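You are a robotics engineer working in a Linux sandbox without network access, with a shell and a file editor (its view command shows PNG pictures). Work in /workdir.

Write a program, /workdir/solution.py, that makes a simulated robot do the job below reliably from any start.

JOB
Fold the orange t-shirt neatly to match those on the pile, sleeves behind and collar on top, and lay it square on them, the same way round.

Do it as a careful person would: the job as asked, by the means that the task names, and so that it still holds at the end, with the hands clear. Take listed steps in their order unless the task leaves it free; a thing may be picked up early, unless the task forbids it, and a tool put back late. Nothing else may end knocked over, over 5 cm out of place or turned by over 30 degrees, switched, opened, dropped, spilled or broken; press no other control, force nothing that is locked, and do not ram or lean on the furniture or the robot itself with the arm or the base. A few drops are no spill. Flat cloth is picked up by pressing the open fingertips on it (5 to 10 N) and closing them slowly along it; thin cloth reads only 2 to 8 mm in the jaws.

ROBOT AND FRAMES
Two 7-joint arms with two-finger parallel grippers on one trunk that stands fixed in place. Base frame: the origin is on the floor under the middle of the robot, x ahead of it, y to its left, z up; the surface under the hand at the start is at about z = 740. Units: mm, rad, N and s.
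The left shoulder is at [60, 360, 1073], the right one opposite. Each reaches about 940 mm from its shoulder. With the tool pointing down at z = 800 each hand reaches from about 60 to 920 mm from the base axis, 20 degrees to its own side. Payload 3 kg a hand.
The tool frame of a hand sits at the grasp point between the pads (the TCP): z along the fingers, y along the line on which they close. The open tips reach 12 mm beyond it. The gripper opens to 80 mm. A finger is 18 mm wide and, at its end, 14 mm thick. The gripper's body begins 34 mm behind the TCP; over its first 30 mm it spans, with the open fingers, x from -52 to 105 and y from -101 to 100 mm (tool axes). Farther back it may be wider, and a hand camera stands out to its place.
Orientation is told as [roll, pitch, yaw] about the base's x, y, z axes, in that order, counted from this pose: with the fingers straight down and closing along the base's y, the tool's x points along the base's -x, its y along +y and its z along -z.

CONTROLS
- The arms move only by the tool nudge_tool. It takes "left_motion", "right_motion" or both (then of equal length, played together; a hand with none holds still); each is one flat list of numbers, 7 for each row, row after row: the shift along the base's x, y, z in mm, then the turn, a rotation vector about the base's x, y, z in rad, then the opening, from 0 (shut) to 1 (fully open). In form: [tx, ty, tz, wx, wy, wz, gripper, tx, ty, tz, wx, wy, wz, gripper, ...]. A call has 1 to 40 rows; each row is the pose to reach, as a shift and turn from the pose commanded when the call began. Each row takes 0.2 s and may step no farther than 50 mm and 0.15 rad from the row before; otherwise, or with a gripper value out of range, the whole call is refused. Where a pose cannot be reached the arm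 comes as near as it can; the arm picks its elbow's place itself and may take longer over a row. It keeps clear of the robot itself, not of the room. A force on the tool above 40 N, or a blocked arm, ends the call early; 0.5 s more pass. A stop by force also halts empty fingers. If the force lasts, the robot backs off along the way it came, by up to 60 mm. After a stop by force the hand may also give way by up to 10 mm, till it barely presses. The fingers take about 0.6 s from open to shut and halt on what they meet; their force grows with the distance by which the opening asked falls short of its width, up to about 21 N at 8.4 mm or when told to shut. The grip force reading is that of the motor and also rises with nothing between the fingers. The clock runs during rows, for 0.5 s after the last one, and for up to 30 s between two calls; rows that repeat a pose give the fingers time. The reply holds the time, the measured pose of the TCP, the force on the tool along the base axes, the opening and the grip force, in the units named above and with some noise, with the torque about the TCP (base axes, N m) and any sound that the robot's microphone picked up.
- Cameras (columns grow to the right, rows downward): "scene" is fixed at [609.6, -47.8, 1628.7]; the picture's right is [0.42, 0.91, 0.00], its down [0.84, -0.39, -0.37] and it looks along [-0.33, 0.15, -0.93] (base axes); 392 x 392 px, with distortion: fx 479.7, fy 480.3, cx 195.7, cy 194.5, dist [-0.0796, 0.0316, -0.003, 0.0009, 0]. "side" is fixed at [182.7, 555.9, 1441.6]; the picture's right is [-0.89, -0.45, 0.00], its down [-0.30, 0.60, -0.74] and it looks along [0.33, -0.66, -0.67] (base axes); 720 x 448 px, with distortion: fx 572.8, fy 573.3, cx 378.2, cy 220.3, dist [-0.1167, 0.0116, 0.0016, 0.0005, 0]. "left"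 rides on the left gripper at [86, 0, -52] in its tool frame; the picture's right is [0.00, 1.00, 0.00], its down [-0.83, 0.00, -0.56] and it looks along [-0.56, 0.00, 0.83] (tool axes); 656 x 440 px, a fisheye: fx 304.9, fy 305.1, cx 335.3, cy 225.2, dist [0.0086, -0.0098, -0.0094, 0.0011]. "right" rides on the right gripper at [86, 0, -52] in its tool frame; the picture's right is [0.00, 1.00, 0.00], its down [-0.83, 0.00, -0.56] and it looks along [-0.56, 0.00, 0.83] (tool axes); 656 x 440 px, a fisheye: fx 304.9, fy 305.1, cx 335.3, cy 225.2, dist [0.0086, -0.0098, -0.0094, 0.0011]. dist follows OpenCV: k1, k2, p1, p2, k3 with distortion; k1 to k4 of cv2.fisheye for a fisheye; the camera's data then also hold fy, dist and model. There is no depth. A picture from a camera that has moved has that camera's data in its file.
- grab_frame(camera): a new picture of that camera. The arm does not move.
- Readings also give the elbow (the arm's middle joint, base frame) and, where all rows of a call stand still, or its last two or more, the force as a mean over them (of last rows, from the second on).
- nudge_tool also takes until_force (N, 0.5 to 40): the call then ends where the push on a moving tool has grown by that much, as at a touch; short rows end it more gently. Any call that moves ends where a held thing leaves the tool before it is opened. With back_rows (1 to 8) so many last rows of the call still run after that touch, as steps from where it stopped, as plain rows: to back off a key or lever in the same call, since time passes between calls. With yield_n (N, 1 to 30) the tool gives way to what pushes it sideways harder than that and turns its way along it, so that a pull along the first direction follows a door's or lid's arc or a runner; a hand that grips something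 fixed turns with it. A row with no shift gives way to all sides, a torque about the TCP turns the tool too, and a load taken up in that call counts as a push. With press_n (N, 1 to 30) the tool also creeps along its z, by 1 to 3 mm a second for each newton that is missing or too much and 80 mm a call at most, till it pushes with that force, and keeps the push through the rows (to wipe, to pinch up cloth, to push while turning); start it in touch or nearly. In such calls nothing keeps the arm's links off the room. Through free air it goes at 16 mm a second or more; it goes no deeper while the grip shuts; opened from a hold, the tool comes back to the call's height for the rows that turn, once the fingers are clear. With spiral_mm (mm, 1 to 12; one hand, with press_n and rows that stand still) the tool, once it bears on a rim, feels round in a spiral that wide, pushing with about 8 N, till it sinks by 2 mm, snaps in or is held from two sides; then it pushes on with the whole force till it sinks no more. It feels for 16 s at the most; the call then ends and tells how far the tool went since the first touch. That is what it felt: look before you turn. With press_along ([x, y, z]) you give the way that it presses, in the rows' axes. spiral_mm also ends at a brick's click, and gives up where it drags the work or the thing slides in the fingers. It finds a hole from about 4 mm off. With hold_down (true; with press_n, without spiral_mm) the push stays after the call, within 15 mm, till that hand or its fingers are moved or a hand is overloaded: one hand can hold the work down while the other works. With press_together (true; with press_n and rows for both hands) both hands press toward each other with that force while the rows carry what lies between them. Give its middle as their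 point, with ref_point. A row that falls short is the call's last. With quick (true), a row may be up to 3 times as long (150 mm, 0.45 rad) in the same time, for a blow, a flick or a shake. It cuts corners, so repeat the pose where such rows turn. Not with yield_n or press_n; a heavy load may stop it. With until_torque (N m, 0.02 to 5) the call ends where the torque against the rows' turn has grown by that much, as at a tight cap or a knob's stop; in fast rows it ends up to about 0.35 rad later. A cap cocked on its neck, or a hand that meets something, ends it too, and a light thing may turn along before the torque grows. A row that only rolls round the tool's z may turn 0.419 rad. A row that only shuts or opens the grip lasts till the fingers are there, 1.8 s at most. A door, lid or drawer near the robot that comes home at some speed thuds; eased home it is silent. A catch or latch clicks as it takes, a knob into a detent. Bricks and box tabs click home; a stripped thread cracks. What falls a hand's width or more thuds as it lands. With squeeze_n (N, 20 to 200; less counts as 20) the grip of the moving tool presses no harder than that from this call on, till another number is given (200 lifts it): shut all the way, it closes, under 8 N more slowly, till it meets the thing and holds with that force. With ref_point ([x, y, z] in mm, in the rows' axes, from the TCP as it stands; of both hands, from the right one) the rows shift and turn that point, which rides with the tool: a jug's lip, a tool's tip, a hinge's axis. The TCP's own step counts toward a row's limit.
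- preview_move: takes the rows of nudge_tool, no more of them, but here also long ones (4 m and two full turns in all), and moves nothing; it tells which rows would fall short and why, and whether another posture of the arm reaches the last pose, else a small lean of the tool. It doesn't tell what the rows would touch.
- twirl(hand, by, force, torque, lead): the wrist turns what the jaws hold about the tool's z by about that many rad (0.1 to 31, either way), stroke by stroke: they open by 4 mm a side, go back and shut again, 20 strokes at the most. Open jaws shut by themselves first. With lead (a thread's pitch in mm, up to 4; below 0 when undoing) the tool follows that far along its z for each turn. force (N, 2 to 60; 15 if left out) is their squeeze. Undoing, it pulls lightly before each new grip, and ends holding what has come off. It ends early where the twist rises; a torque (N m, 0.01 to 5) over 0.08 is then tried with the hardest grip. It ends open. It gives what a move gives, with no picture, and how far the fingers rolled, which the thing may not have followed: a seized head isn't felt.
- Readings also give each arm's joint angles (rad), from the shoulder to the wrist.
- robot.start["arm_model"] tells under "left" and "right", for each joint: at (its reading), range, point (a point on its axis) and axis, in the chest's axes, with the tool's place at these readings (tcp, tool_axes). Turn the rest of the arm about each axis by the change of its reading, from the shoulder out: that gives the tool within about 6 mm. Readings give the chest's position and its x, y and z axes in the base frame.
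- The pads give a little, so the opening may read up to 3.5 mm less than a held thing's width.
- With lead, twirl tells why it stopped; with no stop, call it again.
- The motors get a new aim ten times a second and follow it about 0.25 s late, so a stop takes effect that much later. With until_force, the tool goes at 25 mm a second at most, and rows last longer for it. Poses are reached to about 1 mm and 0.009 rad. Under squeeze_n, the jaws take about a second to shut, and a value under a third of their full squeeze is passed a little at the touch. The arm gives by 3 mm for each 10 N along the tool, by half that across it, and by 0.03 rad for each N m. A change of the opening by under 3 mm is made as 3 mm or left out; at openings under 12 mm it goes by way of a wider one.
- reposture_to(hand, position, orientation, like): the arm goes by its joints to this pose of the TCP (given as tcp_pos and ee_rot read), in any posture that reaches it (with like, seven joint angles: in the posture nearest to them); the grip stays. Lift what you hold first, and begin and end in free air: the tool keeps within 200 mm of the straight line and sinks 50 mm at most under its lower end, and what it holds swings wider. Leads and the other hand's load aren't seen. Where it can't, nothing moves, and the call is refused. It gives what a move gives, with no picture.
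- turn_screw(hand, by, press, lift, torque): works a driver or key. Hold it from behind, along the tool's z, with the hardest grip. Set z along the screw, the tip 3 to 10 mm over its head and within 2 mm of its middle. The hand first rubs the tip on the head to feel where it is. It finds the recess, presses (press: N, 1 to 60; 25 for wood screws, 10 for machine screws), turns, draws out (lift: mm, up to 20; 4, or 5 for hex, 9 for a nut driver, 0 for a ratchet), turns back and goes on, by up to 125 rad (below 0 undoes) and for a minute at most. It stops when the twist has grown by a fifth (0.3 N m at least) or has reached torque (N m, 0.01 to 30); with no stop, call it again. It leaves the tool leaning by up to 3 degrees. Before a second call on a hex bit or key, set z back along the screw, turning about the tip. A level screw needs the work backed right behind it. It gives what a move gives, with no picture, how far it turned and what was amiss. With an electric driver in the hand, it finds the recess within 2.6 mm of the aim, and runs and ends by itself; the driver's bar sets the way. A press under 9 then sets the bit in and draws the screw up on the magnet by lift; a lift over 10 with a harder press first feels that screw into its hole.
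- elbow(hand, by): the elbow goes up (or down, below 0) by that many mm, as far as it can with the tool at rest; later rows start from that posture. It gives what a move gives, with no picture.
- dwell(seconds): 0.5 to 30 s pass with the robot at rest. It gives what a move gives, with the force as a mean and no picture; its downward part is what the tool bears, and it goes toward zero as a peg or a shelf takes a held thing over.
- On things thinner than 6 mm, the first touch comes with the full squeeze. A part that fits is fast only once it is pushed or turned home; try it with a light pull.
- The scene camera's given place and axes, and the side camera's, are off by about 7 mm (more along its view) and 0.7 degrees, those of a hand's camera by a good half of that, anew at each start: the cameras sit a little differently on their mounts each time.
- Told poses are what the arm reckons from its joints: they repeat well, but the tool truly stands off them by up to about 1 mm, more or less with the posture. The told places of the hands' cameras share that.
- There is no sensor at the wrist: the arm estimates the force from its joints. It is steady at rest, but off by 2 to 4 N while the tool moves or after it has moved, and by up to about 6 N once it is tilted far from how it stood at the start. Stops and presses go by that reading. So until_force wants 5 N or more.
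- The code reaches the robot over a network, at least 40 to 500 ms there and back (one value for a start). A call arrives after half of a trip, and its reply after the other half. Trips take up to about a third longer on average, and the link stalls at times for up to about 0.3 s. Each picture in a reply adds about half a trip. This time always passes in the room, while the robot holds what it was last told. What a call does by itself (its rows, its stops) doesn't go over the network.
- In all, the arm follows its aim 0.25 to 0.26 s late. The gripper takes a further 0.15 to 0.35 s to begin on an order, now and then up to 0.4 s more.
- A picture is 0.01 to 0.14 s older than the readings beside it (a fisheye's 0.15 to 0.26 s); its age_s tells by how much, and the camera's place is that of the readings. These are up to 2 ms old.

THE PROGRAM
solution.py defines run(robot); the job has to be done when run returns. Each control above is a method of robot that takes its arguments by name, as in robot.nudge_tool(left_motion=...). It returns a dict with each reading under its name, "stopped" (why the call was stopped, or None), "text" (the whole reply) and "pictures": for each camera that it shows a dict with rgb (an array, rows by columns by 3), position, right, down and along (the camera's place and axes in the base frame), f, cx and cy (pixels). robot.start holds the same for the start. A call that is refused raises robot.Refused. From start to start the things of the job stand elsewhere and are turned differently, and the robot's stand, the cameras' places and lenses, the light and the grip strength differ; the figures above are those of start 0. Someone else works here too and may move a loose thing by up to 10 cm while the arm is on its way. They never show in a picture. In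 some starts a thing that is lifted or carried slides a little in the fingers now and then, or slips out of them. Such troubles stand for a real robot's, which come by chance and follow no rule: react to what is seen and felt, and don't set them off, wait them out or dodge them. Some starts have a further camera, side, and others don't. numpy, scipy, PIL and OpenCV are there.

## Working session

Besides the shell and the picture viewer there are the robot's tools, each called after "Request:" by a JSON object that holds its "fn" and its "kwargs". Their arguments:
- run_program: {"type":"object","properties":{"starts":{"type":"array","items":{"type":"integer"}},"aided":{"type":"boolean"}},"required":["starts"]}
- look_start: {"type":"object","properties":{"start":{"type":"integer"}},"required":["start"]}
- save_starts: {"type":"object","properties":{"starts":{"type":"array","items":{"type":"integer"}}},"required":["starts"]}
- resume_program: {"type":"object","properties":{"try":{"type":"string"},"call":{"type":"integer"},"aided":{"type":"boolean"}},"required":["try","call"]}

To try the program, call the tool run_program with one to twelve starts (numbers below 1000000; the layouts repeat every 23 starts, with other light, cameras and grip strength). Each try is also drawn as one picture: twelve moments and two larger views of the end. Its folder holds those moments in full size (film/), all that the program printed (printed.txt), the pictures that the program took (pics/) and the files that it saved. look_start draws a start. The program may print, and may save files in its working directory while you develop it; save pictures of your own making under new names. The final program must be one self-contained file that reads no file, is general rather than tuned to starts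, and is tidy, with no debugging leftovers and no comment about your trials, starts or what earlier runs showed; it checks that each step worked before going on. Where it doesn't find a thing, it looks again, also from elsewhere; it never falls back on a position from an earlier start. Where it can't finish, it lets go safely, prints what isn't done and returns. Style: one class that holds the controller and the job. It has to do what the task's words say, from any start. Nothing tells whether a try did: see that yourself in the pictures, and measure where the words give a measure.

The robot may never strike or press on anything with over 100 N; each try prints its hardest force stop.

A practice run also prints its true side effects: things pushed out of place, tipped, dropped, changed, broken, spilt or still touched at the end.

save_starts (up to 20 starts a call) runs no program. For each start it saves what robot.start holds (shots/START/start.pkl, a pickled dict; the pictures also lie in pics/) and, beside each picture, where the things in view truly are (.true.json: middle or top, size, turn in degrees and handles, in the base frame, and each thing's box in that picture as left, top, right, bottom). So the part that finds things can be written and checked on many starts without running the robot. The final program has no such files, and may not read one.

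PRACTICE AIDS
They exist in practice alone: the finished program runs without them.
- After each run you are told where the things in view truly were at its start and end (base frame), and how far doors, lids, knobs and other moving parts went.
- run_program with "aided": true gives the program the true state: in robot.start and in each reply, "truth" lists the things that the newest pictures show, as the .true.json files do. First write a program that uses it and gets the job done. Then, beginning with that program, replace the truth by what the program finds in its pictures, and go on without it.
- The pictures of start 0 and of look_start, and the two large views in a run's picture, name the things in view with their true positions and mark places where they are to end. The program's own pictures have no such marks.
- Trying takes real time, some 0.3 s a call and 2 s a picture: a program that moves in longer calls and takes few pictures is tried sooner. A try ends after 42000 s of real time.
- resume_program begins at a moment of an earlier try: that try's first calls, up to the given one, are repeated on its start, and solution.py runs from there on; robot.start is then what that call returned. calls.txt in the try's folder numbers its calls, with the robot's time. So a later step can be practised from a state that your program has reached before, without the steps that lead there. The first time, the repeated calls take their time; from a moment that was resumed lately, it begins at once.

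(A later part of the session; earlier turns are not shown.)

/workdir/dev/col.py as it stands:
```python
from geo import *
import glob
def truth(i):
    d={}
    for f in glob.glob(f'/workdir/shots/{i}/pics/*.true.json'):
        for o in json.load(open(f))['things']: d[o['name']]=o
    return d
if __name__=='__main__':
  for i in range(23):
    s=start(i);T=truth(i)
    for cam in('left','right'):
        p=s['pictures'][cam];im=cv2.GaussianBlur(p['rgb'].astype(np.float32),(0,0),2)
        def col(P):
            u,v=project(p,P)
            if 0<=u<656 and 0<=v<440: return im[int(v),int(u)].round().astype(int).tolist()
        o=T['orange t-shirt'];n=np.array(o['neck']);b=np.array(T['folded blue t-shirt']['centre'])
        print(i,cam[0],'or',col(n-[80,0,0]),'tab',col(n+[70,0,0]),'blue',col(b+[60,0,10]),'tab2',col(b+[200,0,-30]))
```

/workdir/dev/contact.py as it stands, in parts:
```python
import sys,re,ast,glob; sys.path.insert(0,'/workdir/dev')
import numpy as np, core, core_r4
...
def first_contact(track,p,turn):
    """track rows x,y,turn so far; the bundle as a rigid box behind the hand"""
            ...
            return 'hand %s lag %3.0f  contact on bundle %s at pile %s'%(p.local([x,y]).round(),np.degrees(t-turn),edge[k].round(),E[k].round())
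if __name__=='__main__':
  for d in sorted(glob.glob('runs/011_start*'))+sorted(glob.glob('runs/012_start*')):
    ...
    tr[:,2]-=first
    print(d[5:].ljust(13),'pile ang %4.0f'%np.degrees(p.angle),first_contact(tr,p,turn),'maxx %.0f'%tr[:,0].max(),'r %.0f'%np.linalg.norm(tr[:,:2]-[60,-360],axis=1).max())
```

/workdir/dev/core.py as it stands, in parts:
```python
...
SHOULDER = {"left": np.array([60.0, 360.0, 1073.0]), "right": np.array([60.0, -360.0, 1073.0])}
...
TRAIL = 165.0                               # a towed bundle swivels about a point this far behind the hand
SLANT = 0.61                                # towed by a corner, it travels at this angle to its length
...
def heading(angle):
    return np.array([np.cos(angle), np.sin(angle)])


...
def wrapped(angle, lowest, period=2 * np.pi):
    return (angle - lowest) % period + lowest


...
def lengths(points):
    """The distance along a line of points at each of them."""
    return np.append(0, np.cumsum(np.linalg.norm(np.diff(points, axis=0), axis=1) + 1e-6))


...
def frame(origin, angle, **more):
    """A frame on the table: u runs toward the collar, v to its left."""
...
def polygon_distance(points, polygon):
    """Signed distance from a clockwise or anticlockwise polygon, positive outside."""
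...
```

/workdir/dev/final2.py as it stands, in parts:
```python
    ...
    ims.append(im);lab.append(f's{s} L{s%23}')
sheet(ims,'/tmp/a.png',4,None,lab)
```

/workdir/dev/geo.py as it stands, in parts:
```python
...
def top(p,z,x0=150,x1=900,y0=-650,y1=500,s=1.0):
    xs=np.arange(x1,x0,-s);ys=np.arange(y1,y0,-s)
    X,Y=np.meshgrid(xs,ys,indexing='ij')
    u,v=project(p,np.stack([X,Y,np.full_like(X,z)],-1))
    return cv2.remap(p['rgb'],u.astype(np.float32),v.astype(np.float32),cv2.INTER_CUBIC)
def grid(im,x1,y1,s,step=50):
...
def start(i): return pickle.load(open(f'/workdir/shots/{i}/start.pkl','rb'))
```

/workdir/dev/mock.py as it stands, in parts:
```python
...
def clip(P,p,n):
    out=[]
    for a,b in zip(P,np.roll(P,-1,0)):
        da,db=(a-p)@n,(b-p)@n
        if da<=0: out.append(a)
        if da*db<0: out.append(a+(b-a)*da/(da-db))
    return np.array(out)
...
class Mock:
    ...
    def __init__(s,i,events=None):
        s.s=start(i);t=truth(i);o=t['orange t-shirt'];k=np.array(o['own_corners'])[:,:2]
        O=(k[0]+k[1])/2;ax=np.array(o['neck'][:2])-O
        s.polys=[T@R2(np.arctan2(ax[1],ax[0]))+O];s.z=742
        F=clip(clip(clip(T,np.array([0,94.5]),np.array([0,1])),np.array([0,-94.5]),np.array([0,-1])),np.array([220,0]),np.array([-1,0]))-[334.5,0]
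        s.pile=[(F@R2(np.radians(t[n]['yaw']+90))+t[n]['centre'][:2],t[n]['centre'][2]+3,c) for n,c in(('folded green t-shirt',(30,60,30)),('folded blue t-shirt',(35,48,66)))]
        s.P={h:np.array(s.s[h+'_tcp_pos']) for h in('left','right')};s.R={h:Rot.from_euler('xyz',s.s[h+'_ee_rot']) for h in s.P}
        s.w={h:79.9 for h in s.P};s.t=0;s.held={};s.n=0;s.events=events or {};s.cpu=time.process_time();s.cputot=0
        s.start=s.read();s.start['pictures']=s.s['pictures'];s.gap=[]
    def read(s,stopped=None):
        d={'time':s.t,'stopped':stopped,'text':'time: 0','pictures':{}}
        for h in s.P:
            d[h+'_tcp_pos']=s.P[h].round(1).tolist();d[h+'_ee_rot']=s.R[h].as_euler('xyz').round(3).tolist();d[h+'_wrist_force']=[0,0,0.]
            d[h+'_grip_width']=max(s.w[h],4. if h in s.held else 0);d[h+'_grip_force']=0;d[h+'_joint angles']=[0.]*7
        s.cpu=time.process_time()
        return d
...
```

```bash
cd /workdir; cp dev/core.py dev/core_r5.py; cat > dev/lp2.py <<'E'
import sys; sys.path.insert(0,'/workdir/dev')
import numpy as np
from core_r5 import *
from col import truth
from contact import first_contact
def tow_track2(start, end, angles, farthest, corner, margin=55, lagmin=0.3):
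    ways, count = heading(angles), len(angles)
    pivot = start - TRAIL * ways[:, 0]
    limits, bounds = [], []
    for k in range(count):
        travel = ways * (np.arange(count) <= k)
        place = pivot + TRAIL * ways[:, k]
        for bearing in heading(np.radians(np.arange(-20, 51, 10))).T:
            limits.append(np.append(bearing @ travel, [-1,0]))
            bounds.append(bearing @ (SHOULDER["right"][:2] - place))
        limits += [np.append(travel[0], [0,0]), np.append(-travel[1], [0,0])]
        bounds += [farthest - place[0], 640 + place[1]]
        if lagmin < angles[k]-angles[-1] < np.pi/2:
            back = -heading(angles[k]-SLANT)
            before = ways * (np.arange(count) < k)
            for tr in (travel,before):
                limits.append(np.append(-back @ tr,[0,1])); bounds.append(back @ (place - corner))
    cost = np.concatenate([np.full(count - 1, 0.1), [-1, 0.4, -3]])
    plan = linprog(cost, limits, bounds, np.column_stack([ways, [0, 0],[0,0]]), end - TRAIL * ways[:, -1] - pivot,
                   [(4, None)] * (count - 1) + [(0, 290), (760, 870), (None,margin)])
    if not plan.success:
        return None,None
    pivots = np.repeat(pivot + np.cumsum(np.vstack([[0, 0], (ways * plan.x[:-2]).T]), axis=0), 2, axis=0)[1:-1]
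    knots = np.column_stack([pivots + TRAIL * np.repeat(ways.T, 2, axis=0), np.repeat(angles, 2)])
    run = lengths(knots[:, :2])
    steps = np.arange(-40, run[-1] + 45, 5)
    return np.column_stack([gaussian_filter1d(np.interp(steps, run, column), 3, mode="nearest") for column in knots.T]),plan.x
def layout(i):
    t=truth(i);o=t['orange t-shirt'];k=np.array(o['own_corners'])[:,:2];O=(k[0]+k[1])/2;ax=np.array(o['neck'][:2])-O;a=np.arctan2(ax[1],ax[0])
    L=445;push=np.clip(385-O[0],5,max(5,822-(O+L*heading(a))[0]))
    b=frame(O+heading(a)*(push+165),a+np.pi,length=226,width=185)
    pb=t['folded blue t-shirt'];pa=np.radians((pb['yaw']+90+180)%360-180)
    p=frame(np.array(pb['centre'][:2])-107*heading(pa),pa,length=214,width=175)
    held=b.world([27,-75]);end=p.world([27-3-9,-75])
    return b,p,held,end,o['neck'][0]
if __name__=='__main__':
  import matplotlib; matplotlib.use('Agg'); import matplotlib.pyplot as plt
  fig,A=plt.subplots(4,6,figsize=(20,13))
  for i in range(23):
    b,p,held,end,neck=layout(i);turn=wrapped(p.angle-b.angle,-1.5*np.pi);first=b.angle+np.pi+SLANT
    far=max(820,p.world([p.length,0])[0]+210) if len(sys.argv)<2 else neck+float(sys.argv[1])
    tr,x=tow_track2(held-14*heading(b.angle+np.pi+0.76),end,first+turn*np.linspace(0,1,25),far,p.world([p.length,p.width/2+5]))
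    if tr is None: print(i,'none');continue
    tr[:,2]-=first
    print(str(i).ljust(3),'pile ang %4.0f'%np.degrees(p.angle),'clear %.0f straight %.0f'%(x[-1],x[-3]),first_contact(tr,p,turn),'maxx %.0f (neck+%.0f)'%(tr[:,0].max(),tr[:,0].max()-neck),'r %.0f'%np.linalg.norm(tr[:,:2]-[60,-360],axis=1).max())
    ax=A.flat[i];ax.plot(-tr[:,1],tr[:,0]);P=p.world([[0,-92],[214,-92],[214,92],[0,92],[0,-92]]);ax.plot(-P[:,1],P[:,0],'b')
    for xx,yy,t in tr[::14]:
        E=frame([xx,yy],p.angle-turn+t).world([[195,-22],[-27,-22],[-27,165],[195,165]]);ax.plot(-E[:,1],E[:,0],'orange',lw=.6)
    ax.set_aspect('equal');ax.set_title(str(i));ax.set_xlim(-300,700);ax.set_ylim(200,1100)
  plt.tight_layout();plt.savefig('/tmp/a.png',dpi=75)
E
python3 dev/lp2.py
```

```text
Traceback (most recent call last):
  File "/workdir/dev/lp2.py", line 42, in <module>
    import matplotlib; matplotlib.use('Agg'); import matplotlib.pyplot as plt
    ^^^^^^^^^^^^^^^^^
ModuleNotFoundError: No module named 'matplotlib'
```

```bash
cd /workdir; python3 - <<'E'
s=open('dev/lp2.py').read()
a=s.index("if __name__")
s=s[:a]+'''
def plot(cases):
  ims=[]
  for name,tr,p,turn in cases:
    im=np.full((300,330,3),255,np.uint8);px=lambda P:np.column_stack([(300-P[:,1])/3,(1100-P[:,0])/3]).round().astype(np.int32)
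    for xx,yy,t in tr[::12]:
        cv2.polylines(im,[px(frame([xx,yy],p.angle-turn+t).world([[195,-22],[-27,-22],[-27,165],[195,165]]))],False,(0,160,255),1)
    cv2.polylines(im,[px(p.world([[0,-92],[214,-92],[214,92],[0,92]]))],True,(255,0,0),2);cv2.polylines(im,[px(tr)],False,(0,0,0),2)
    cv2.putText(im,name,(5,20),0,.6,(0,0,0),2);ims.append(im)
  while len(ims)%6: ims.append(np.full_like(ims[0],255))
  cv2.imwrite('/tmp/a.png',np.vstack([np.hstack(ims[k:k+6]) for k in range(0,len(ims),6)]))
if __name__=='__main__':
  C=[]
  for i in range(23):
    b,p,held,end,neck=layout(i);turn=wrapped(p.angle-b.angle,-1.5*np.pi);first=b.angle+np.pi+SLANT
    far=max(820,p.world([p.length,0])[0]+210) if len(sys.argv)<2 else neck+float(sys.argv[1])
    tr,x=tow_track2(held-14*heading(b.angle+np.pi+0.76),end,first+turn*np.linspace(0,1,25),far,p.world([p.length,p.width/2+5]))
    if tr is None: print(i,'none');continue
    tr[:,2]-=first
    print(str(i).ljust(3),'pile ang %4.0f'%np.degrees(p.angle),'clear %.0f straight %.0f'%(x[-1],x[-3]),first_contact(tr,p,turn),'maxx %.0f (neck+%.0f)'%(tr[:,0].max(),tr[:,0].max()-neck),'r %.0f'%np.linalg.norm(tr[:,:2]-[60,-360],axis=1).max())
    C.append((str(i),tr,p,turn))
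  plot(C)
'''
open('dev/lp2.py','w').write(s)
E
python3 dev/lp2.py
```

```text
0   pile ang   21 clear 55 straight 290 hand [240.  81.] lag   0  contact on bundle [-27.  -2.] at pile [213.  79.] maxx 757 (neck+54) r 755
1   pile ang   -2 clear 41 straight 261 hand [242.  61.] lag   7  contact on bundle [-27.  23.] at pile [213.  81.] maxx 878 (neck+83) r 870
2   pile ang    2 clear 55 straight 290 hand [240.  81.] lag   0  contact on bundle [-27.  -2.] at pile [213.  79.] maxx 793 (neck+53) r 754
3   pile ang  -11 clear 26 straight 246 hand [259.  34.] lag  19  contact on bundle [-27.  69.] at pile [212.  91.] maxx 822 (neck+69) r 818
4   pile ang  -21 clear 1 straight 226 hand [376.  30.] lag  66  contact on bundle [-27. 165.] at pile [214.  72.] maxx 816 (neck+139) r 773
5   pile ang   27 clear 55 straight 290 hand [237.  79.] lag   0  contact on bundle [-27.  -2.] at pile [210.  78.] maxx 806 (neck+62) r 766
6   pile ang   12 clear 55 straight 290 hand [240.  81.] lag   0  contact on bundle [-27.  -2.] at pile [213.  79.] maxx 738 (neck+-14) r 720
7   pile ang   24 clear 55 straight 290 hand [240.  81.] lag   0  contact on bundle [-27.  -2.] at pile [213.  79.] maxx 790 (neck+13) r 756
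8   pile ang   25 clear 55 straight 290 hand [239.  80.] lag   0  contact on bundle [-27.  -2.] at pile [212.  78.] maxx 852 (neck+81) r 797
9   pile ang   -2 clear 54 straight 275 hand [241.  74.] lag   3  contact on bundle [-27.  13.] at pile [214.  86.] maxx 870 (neck+93) r 870
10  pile ang   -7 clear 55 straight 290 hand [241.  81.] lag   0  contact on bundle [-27.  -2.] at pile [214.  79.] maxx 813 (neck+98) r 767
11  pile ang    1 clear 55 straight 290 hand [238.  80.] lag   0  contact on bundle [-27.  -2.] at pile [211.  78.] maxx 778 (neck+80) r 742
12  pile ang  -29 clear 55 straight 290 hand [238.  80.] lag   0  contact on bundle [-27.  -2.] at pile [211.  78.] maxx 814 (neck+106) r 755
13  pile ang  -25 clear 38 straight 265 hand [243.  64.] lag   6  contact on bundle [-27.  29.] at pile [213.  89.] maxx 816 (neck+126) r 793
14  pile ang    5 clear 55 straight 290 hand [239.  80.] lag   0  contact on bundle [-27.  -2.] at pile [212.  78.] maxx 799 (neck+100) r 750
15  pile ang  -14 clear 15 straight 235 hand [371.  30.] lag  61  contact on bundle [-27. 165.] at pile [214.  85.] maxx 825 (neck+92) r 821
16  pile ang   23 clear 55 straight 290 hand [241.  81.] lag   0  contact on bundle [-27.  -2.] at pile [214.  79.] maxx 682 (neck+-10) r 682
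17  pile ang   15 clear 55 straight 290 hand [239.  80.] lag   0  contact on bundle [-27.  -2.] at pile [212.  78.] maxx 716 (neck+-18) r 691
18  pile ang   -2 clear 44 straight 265 hand [243.  64.] lag   6  contact on bundle [-27.  29.] at pile [213.  90.] maxx 917 (neck+143) r 868
19  pile ang   32 clear 55 straight 290 hand [240.  81.] lag   0  contact on bundle [-27.  -2.] at pile [213.  79.] maxx 771 (neck+66) r 753
20  pile ang    3 clear 55 straight 290 hand [240.  81.] lag   0  contact on bundle [-27.  -2.] at pile [213.  79.] maxx 774 (neck+34) r 746
21  pile ang    2 clear 55 straight 290 hand [239.  80.] lag   0  contact on bundle [-27.  -2.] at pile [212.  78.] maxx 790 (neck+62) r 756
22  pile ang  -10 clear 21 straight 241 hand [276.  23.] lag  26  contact on bundle [-27.  89.] at pile [212.  91.] maxx 878 (neck+123) r 867
```

View /tmp/a.png

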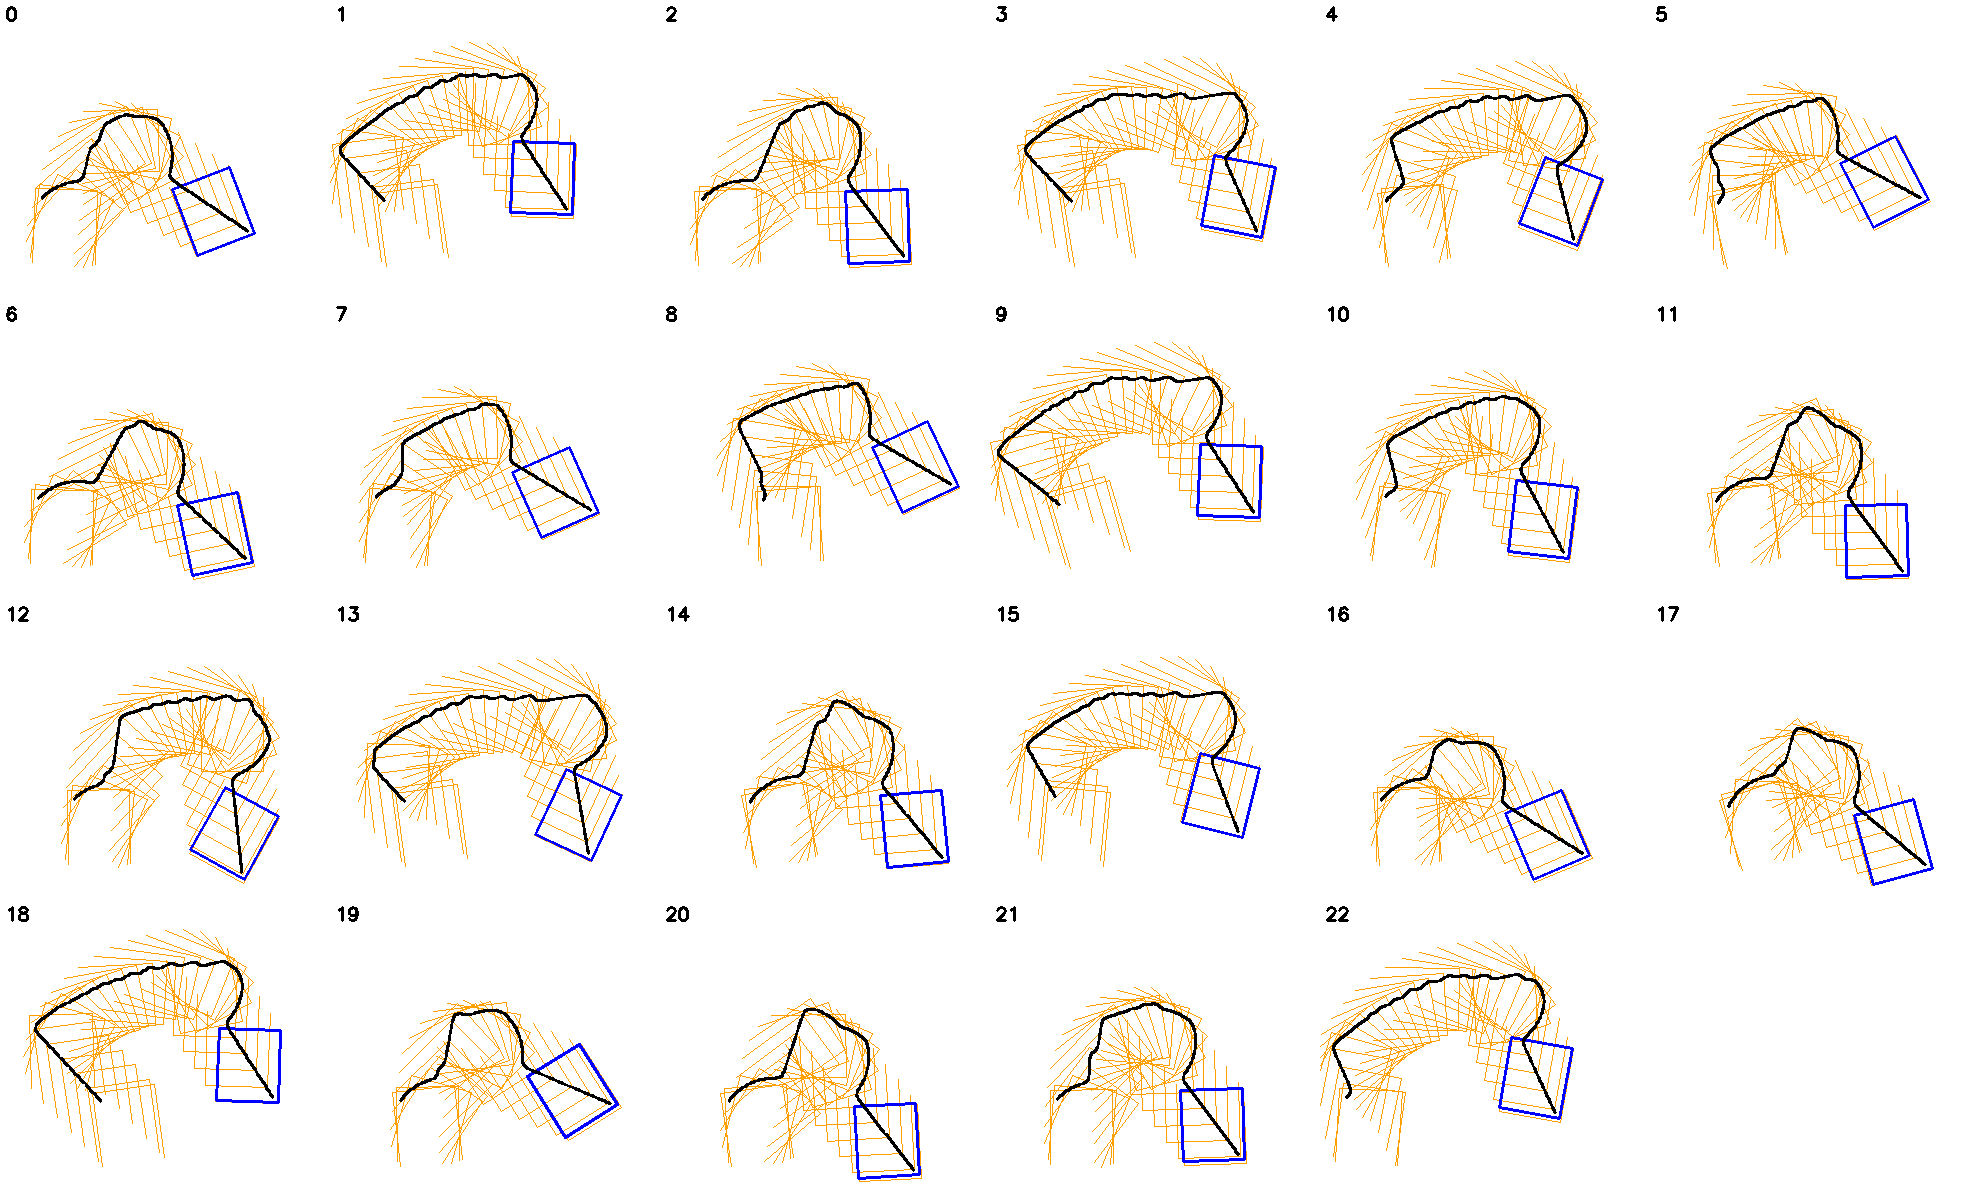

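```bash
cd /workdir; cat dev/rect.py | head -50; cat dev/geo.py | head -40; ls shots/4 shots/4/pics; ls runs/012_start119/film
```

```text
import sys,glob,re; sys.path.insert(0,'/workdir/dev')
from geo import *; from sheet import sheet
def rect(f,c,a,hu,hv,z,s=1.0,gain=1.0):
    p=load(f); u=np.array([np.cos(a),np.sin(a)]);v=np.array([-u[1],u[0]])
    U,V=np.meshgrid(np.arange(hu,-hu,-s),np.arange(hv,-hv,-s),indexing='ij')
    P=np.concatenate([np.array(c)+U[...,None]*u+V[...,None]*v,np.full(U.shape+(1,),float(z))],-1)
    x,y=project(p,P); im=cv2.remap(p['rgb'],x.astype(np.float32),y.astype(np.float32),cv2.INTER_CUBIC)[...,::-1].astype(np.float32)
    return np.clip(im*(200/np.percentile(im.max(2),90)),0,255).astype(np.uint8)
def high(d,cam):
    return [f for f in sorted(glob.glob(f'{d}/pics/*_{cam}.png'))[1:] if load(f)['position'][2]>1060 and load(f)['along'][2]<-0.85]
import numpy as np,cv2,json,pickle
def project(p,P):
    P=np.asarray(P,float); d=P-np.asarray(p['position'])
    x=d@np.asarray(p['right']);y=d@np.asarray(p['down']);z=d@np.asarray(p['along'])
    k=p['dist']
    if p['model']=='fisheye':
        r=np.hypot(x,y)+1e-9;t=np.arctan2(r,z);t2=t*t
        td=t*(1+t2*(k[0]+t2*(k[1]+t2*(k[2]+t2*k[3]))))
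        u=x/r*td;v=y/r*td; ok=t<1.15
    else:
        zz=np.maximum(z,1e-6);a=x/zz;b=y/zz;r2=a*a+b*b;g=1+r2*(k[0]+r2*(k[1]+r2*k[4]))
        u=a*g+2*k[2]*a*b+k[3]*(r2+2*a*a);v=b*g+k[2]*(r2+2*b*b)+2*k[3]*a*b; ok=(z>0)&(r2<1.2)
    return np.where(ok,p['f']*u+p['cx'],-9),np.where(ok,p['fy']*v+p['cy'],-9)
def top(p,z,x0=150,x1=900,y0=-650,y1=500,s=1.0):
    xs=np.arange(x1,x0,-s);ys=np.arange(y1,y0,-s)
    X,Y=np.meshgrid(xs,ys,indexing='ij')
    u,v=project(p,np.stack([X,Y,np.full_like(X,z)],-1))
    return cv2.remap(p['rgb'],u.astype(np.float32),v.astype(np.float32),cv2.INTER_CUBIC)
def grid(im,x1,y1,s,step=50):
    im=im.copy();H,W=im.shape[:2]
    for x in range(int(x1//step*step),int(x1-H*s),-step):
        r=int(round((x1-x)/s));cv2.line(im,(0,r),(8,r),(255,255,255),1);cv2.putText(im,str(x),(10,r+4),0,0.35,(255,255,255),1)
        for y in range(int(y1//step*step),int(y1-W*s),-step):
            cv2.circle(im,(int(round((y1-y)/s)),r),1,(0,255,255),-1)
    for y in range(int(y1//step*step),int(y1-W*s),-step):
        c=int(round((y1-y)/s));cv2.putText(im,str(y),(c-12,12),0,0.35,(255,255,255),1)
    return im
def load(f):
    p=json.load(open(f[:-4]+'.json'));p['rgb']=cv2.imread(f)[...,::-1].copy();return p
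def start(i): return pickle.load(open(f'/workdir/shots/{i}/start.pkl','rb'))
shots/4:
pics
start.pkl

shots/4/pics:
000_left.json
000_left.png
000_left.true.json
000_right.json
000_right.png
000_right.true.json
000_scene.json
000_scene.png
000_scene.true.json
000_side.json
000_side.png
000_side.true.json
00_0s.png
01_20s.png
02_31s.png
03_38s.png
04_59s.png
05_70s.png
06_82s.png
07_99s.png
08_115s.png
09_122s.png
10_141s.png
11_156s.png
```

```bash
cd /workdir; cat > /tmp/t.py <<'E'
import sys; sys.path.insert(0,'/workdir/dev')
from geo import *
ims=[]
for i in (4,15,3,22):
    s=start(i);row=[]
    for c in ('scene','right'):
        im=top(s['pictures'][c],740,150,1200,-800,400,2.5)
        row.append(grid(im,1200,400,2.5,100))
    ims.append(np.hstack(row))
cv2.imwrite('/tmp/a.png',np.vstack([np.hstack(ims[:2]),np.hstack(ims[2:])])[...,::-1])
E
python3 /tmp/t.py
```

```text
(no output)
```

View /tmp/a.png

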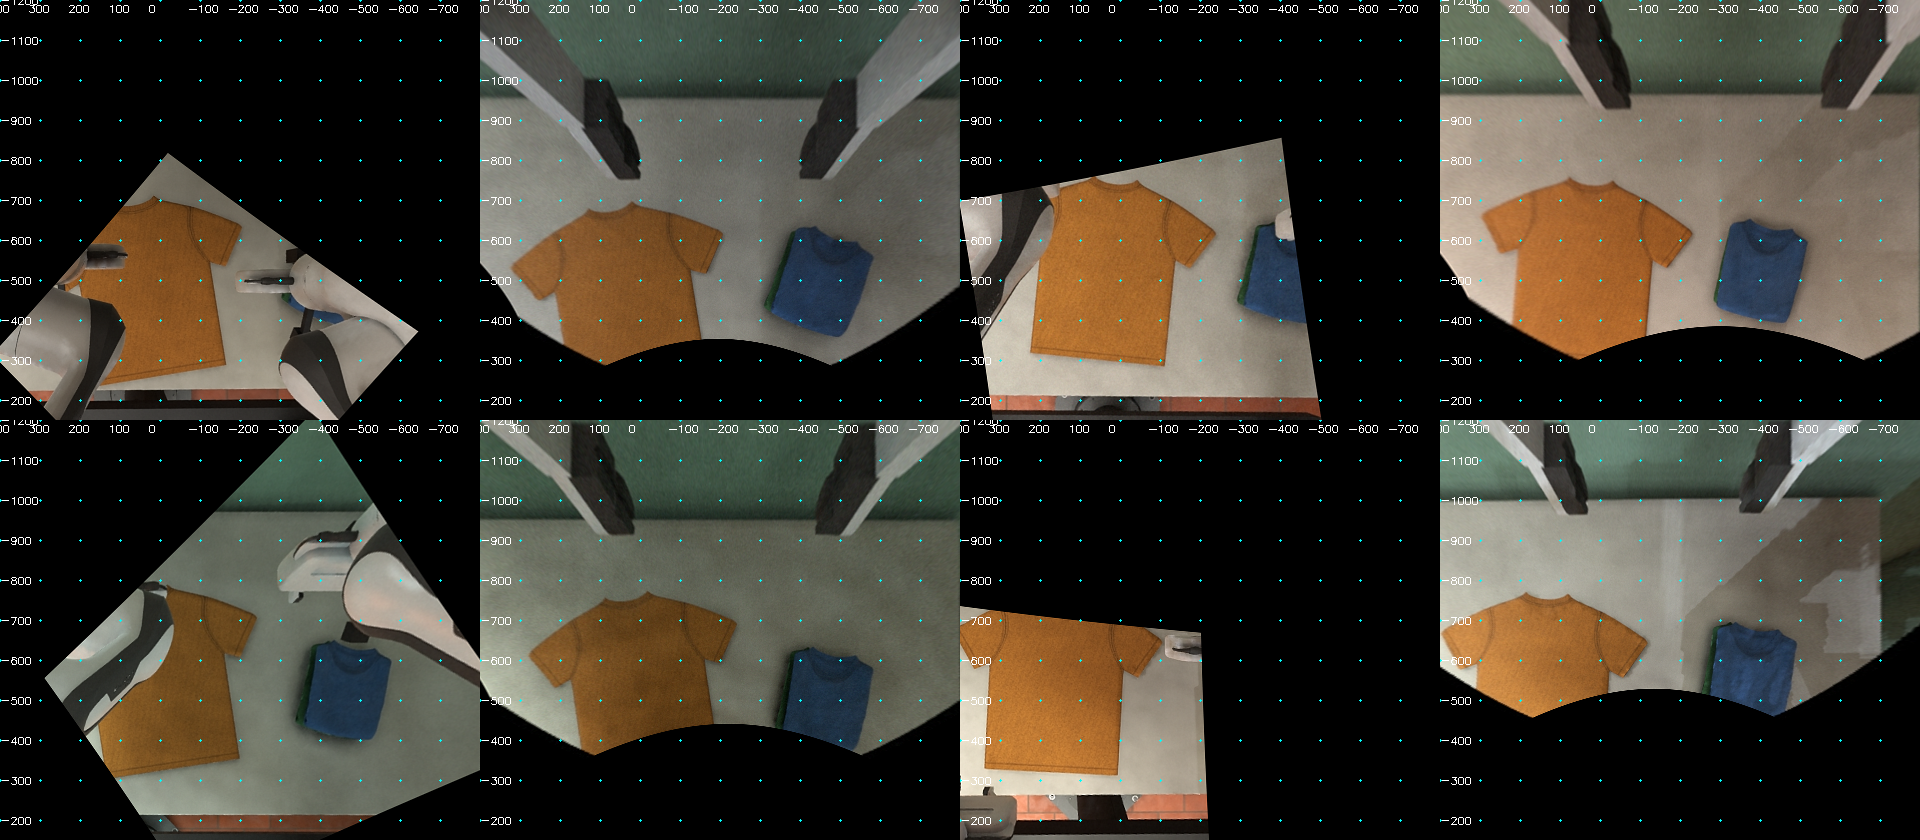

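View /workdir/runs/012_start119/film.png

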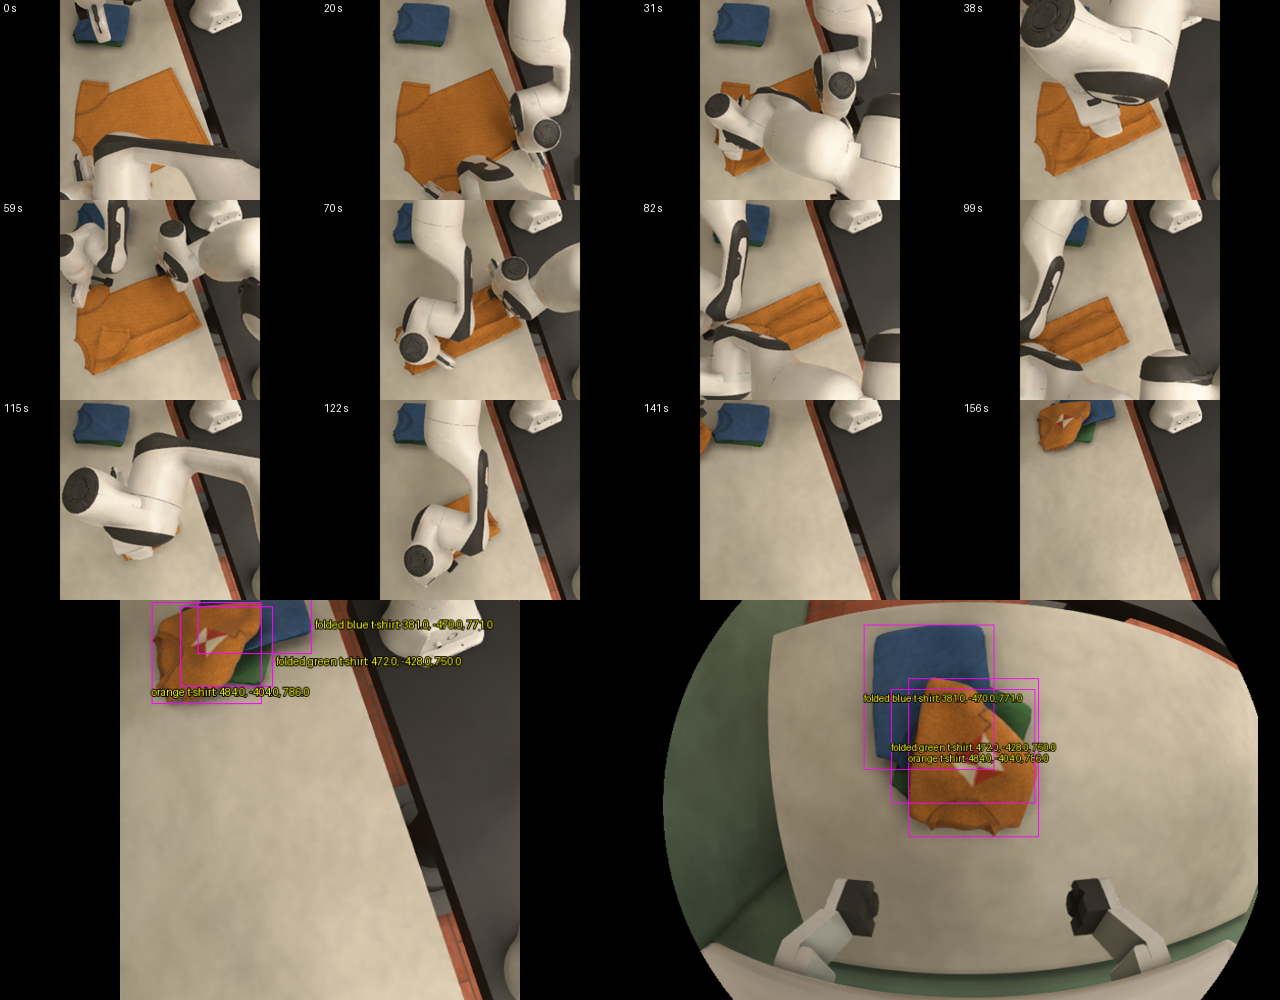

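```bash
cd /workdir; cat > dev/lp3.py <<'E'
import sys; sys.path.insert(0,'/workdir/dev')
import numpy as np
from core_r5 import *
from lp2 import layout, plot
from contact import first_contact
def tow_track3(start, end, angles, farthest, corner, late):
    ways, count = heading(angles), len(angles)
    pivot = start - TRAIL * ways[:, 0]
    limits, bounds = [], []
    def limit(direction, travel, most, reach=0):
        limits.append(np.append(direction @ travel, reach)); bounds.append(most)
    gate=count-1-late
    for k in range(count):
        travel = ways * (np.arange(count) <= k)
        place = pivot + TRAIL * ways[:, k]
        for bearing in heading(np.radians(np.arange(-20, 51, 10))).T:
            limit(bearing,travel,bearing @ (SHOULDER["right"][:2] - place),-1)
        limit([1,0],travel,farthest-place[0]);limit([0,-1],travel,640+place[1])
        if k<gate and angles[k]-angles[-1] < np.pi/2:
            ahead = heading(angles[k]-SLANT)
            limit(ahead,travel,ahead @ (corner-place)-CLEAR)
        if k==gate:
            left=heading(angles[k]+np.pi/2)
            limit(left,travel,left@(corner-place)+SIDEWAYS)
    cost = np.concatenate([np.full(count - 1, 0.1), [-1, 0.4]])
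    plan = linprog(cost, limits, bounds, np.column_stack([ways, [0, 0]]), end - TRAIL * ways[:, -1] - pivot,
                   [(4, None)] * (count - 1) + [(0, 290), (760, 870)])
    if not plan.success:
        return None,None
    pivots = np.repeat(pivot + np.cumsum(np.vstack([[0, 0], (ways * plan.x[:-1]).T]), axis=0), 2, axis=0)[1:-1]
    knots = np.column_stack([pivots + TRAIL * np.repeat(ways.T, 2, axis=0), np.repeat(angles, 2)])
    run = lengths(knots[:, :2])
    steps = np.arange(-40, run[-1] + 45, 5)
    return np.column_stack([gaussian_filter1d(np.interp(steps, run, column), 3, mode="nearest") for column in knots.T]),plan.x
CLEAR=45;SIDEWAYS=35
def margin(tr,p,turn):
    P=np.array([[0,-92],[214,-92],[214,92],[0,92.]])
    e=np.column_stack([np.full(20,-27),np.linspace(90,165,20)]);m=1e9
    for x,y,t in tr:
        if polygon_distance(p.local([[x,y]]),P)[0]<10: break
        m=min(m,polygon_distance(p.local(frame([x,y],p.angle-turn+t).world(e)),P).min())
    return m
if __name__=='__main__':
  C=[];CLEAR=float(sys.argv[1]);SIDEWAYS=float(sys.argv[2])
  for i in range(23):
    b,p,held,end,neck=layout(i);turn=wrapped(p.angle-b.angle,-1.5*np.pi);first=b.angle+np.pi+SLANT
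    far=max(820,p.world([p.length,0])[0]+210)
    for late in range(1,9):
      tr,x=tow_track3(held-14*heading(b.angle+np.pi+0.76),end,first+turn*np.linspace(0,1,25),far,p.world([p.length,p.width/2+5]),late)
      if tr is not None: break
    if tr is None: print(i,'none');continue
    tr[:,2]-=first
    print(str(i).ljust(3),'pile ang %4.0f'%np.degrees(p.angle),'late %d straight %.0f margin %.0f len %.0f'%(late,x[-2],margin(tr,p,turn),5*len(tr)),first_contact(tr,p,turn),'maxx %.0f'%(tr[:,0].max()),'r %.0f'%np.linalg.norm(tr[:,:2]-[60,-360],axis=1).max())
    C.append((str(i),tr,p,turn))
  plot(C)
E
python3 dev/lp3.py 50 35
```

```text
0   pile ang   21 late 1 straight 198 margin 42 len 1180 hand [241.  69.] lag   7  contact on bundle [-27.  13.] at pile [212.  79.] maxx 754 r 755
1   pile ang   -2 late 2 straight 138 margin 37 len 1585 hand [244.  73.] lag  16  contact on bundle [-27.  23.] at pile [212.  89.] maxx 878 r 866
2   pile ang    2 late 1 straight 185 margin 38 len 1320 hand [241.  69.] lag   8  contact on bundle [-27.  13.] at pile [212.  79.] maxx 790 r 755
3   pile ang  -11 late 2 straight 34 margin 54 len 1725 hand [235. 108.] lag  17  contact on bundle [-27. -12.] at pile [213.  88.] maxx 822 r 861
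4   pile ang  -21 late 3 straight 0 margin 70 len 1755 hand [209. 121.] lag  26  contact on bundle [-27. -22.] at pile [194.  90.] maxx 816 r 869
5   pile ang   27 late 1 straight 192 margin 41 len 1275 hand [241.  69.] lag   7  contact on bundle [-27.  13.] at pile [212.  79.] maxx 794 r 758
6   pile ang   12 late 1 straight 192 margin 40 len 1210 hand [243.  71.] lag   7  contact on bundle [-27.  23.] at pile [214.  91.] maxx 729 r 710
7   pile ang   24 late 1 straight 201 margin 43 len 1220 hand [241.  69.] lag   7  contact on bundle [-27.  13.] at pile [213.  79.] maxx 789 r 755
8   pile ang   25 late 1 straight 197 margin 43 len 1350 hand [243.  71.] lag   7  contact on bundle [-27.  23.] at pile [214.  91.] maxx 840 r 786
9   pile ang   -2 late 1 straight 177 margin 35 len 1710 hand [241.  69.] lag   8  contact on bundle [-27.  18.] at pile [212.  84.] maxx 870 r 862
10  pile ang   -7 late 1 straight 185 margin 38 len 1420 hand [244.  71.] lag   8  contact on bundle [-27.  23.] at pile [214.  91.] maxx 811 r 755
11  pile ang    1 late 1 straight 182 margin 37 len 1280 hand [242.  70.] lag   8  contact on bundle [-27.  18.] at pile [212.  84.] maxx 767 r 730
12  pile ang  -29 late 1 straight 173 margin 34 len 1565 hand [243.  71.] lag   9  contact on bundle [-27.  23.] at pile [213.  90.] maxx 812 r 754
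13  pile ang  -25 late 2 straight 134 margin 34 len 1725 hand [245.  74.] lag  18  contact on bundle [-27.  23.] at pile [212.  88.] maxx 814 r 785
14  pile ang    5 late 1 straight 182 margin 37 len 1285 hand [243.  70.] lag   8  contact on bundle [-27.  23.] at pile [213.  90.] maxx 788 r 738
15  pile ang  -14 late 3 straight 44 margin 59 len 1620 hand [231. 112.] lag  24  contact on bundle [-27. -12.] at pile [211.  91.] maxx 823 r 867
16  pile ang   23 late 1 straight 195 margin 41 len 1100 hand [241.  69.] lag   7  contact on bundle [-27.  13.] at pile [212.  79.] maxx 676 r 673
17  pile ang   15 late 1 straight 183 margin 37 len 1170 hand [241.  69.] lag   8  contact on bundle [-27.  13.] at pile [212.  78.] maxx 701 r 669
18  pile ang   -2 late 2 straight 138 margin 37 len 1615 hand [244.  73.] lag  16  contact on bundle [-27.  23.] at pile [212.  89.] maxx 915 r 867
19  pile ang   32 late 1 straight 200 margin 43 len 1150 hand [242.  70.] lag   7  contact on bundle [-27.  18.] at pile [213.  85.] maxx 765 r 739
20  pile ang    3 late 1 straight 183 margin 37 len 1255 hand [241.  69.] lag   8  contact on bundle [-27.  13.] at pile [212.  78.] maxx 759 r 725
21  pile ang    2 late 1 straight 186 margin 38 len 1305 hand [243.  70.] lag   8  contact on bundle [-27.  23.] at pile [213.  90.] maxx 791 r 754
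22  pile ang  -10 late 3 straight 87 margin 48 len 1630 hand [240.  94.] lag  24  contact on bundle [-27.   8.] at pile [211.  90.] maxx 876 r 867
```

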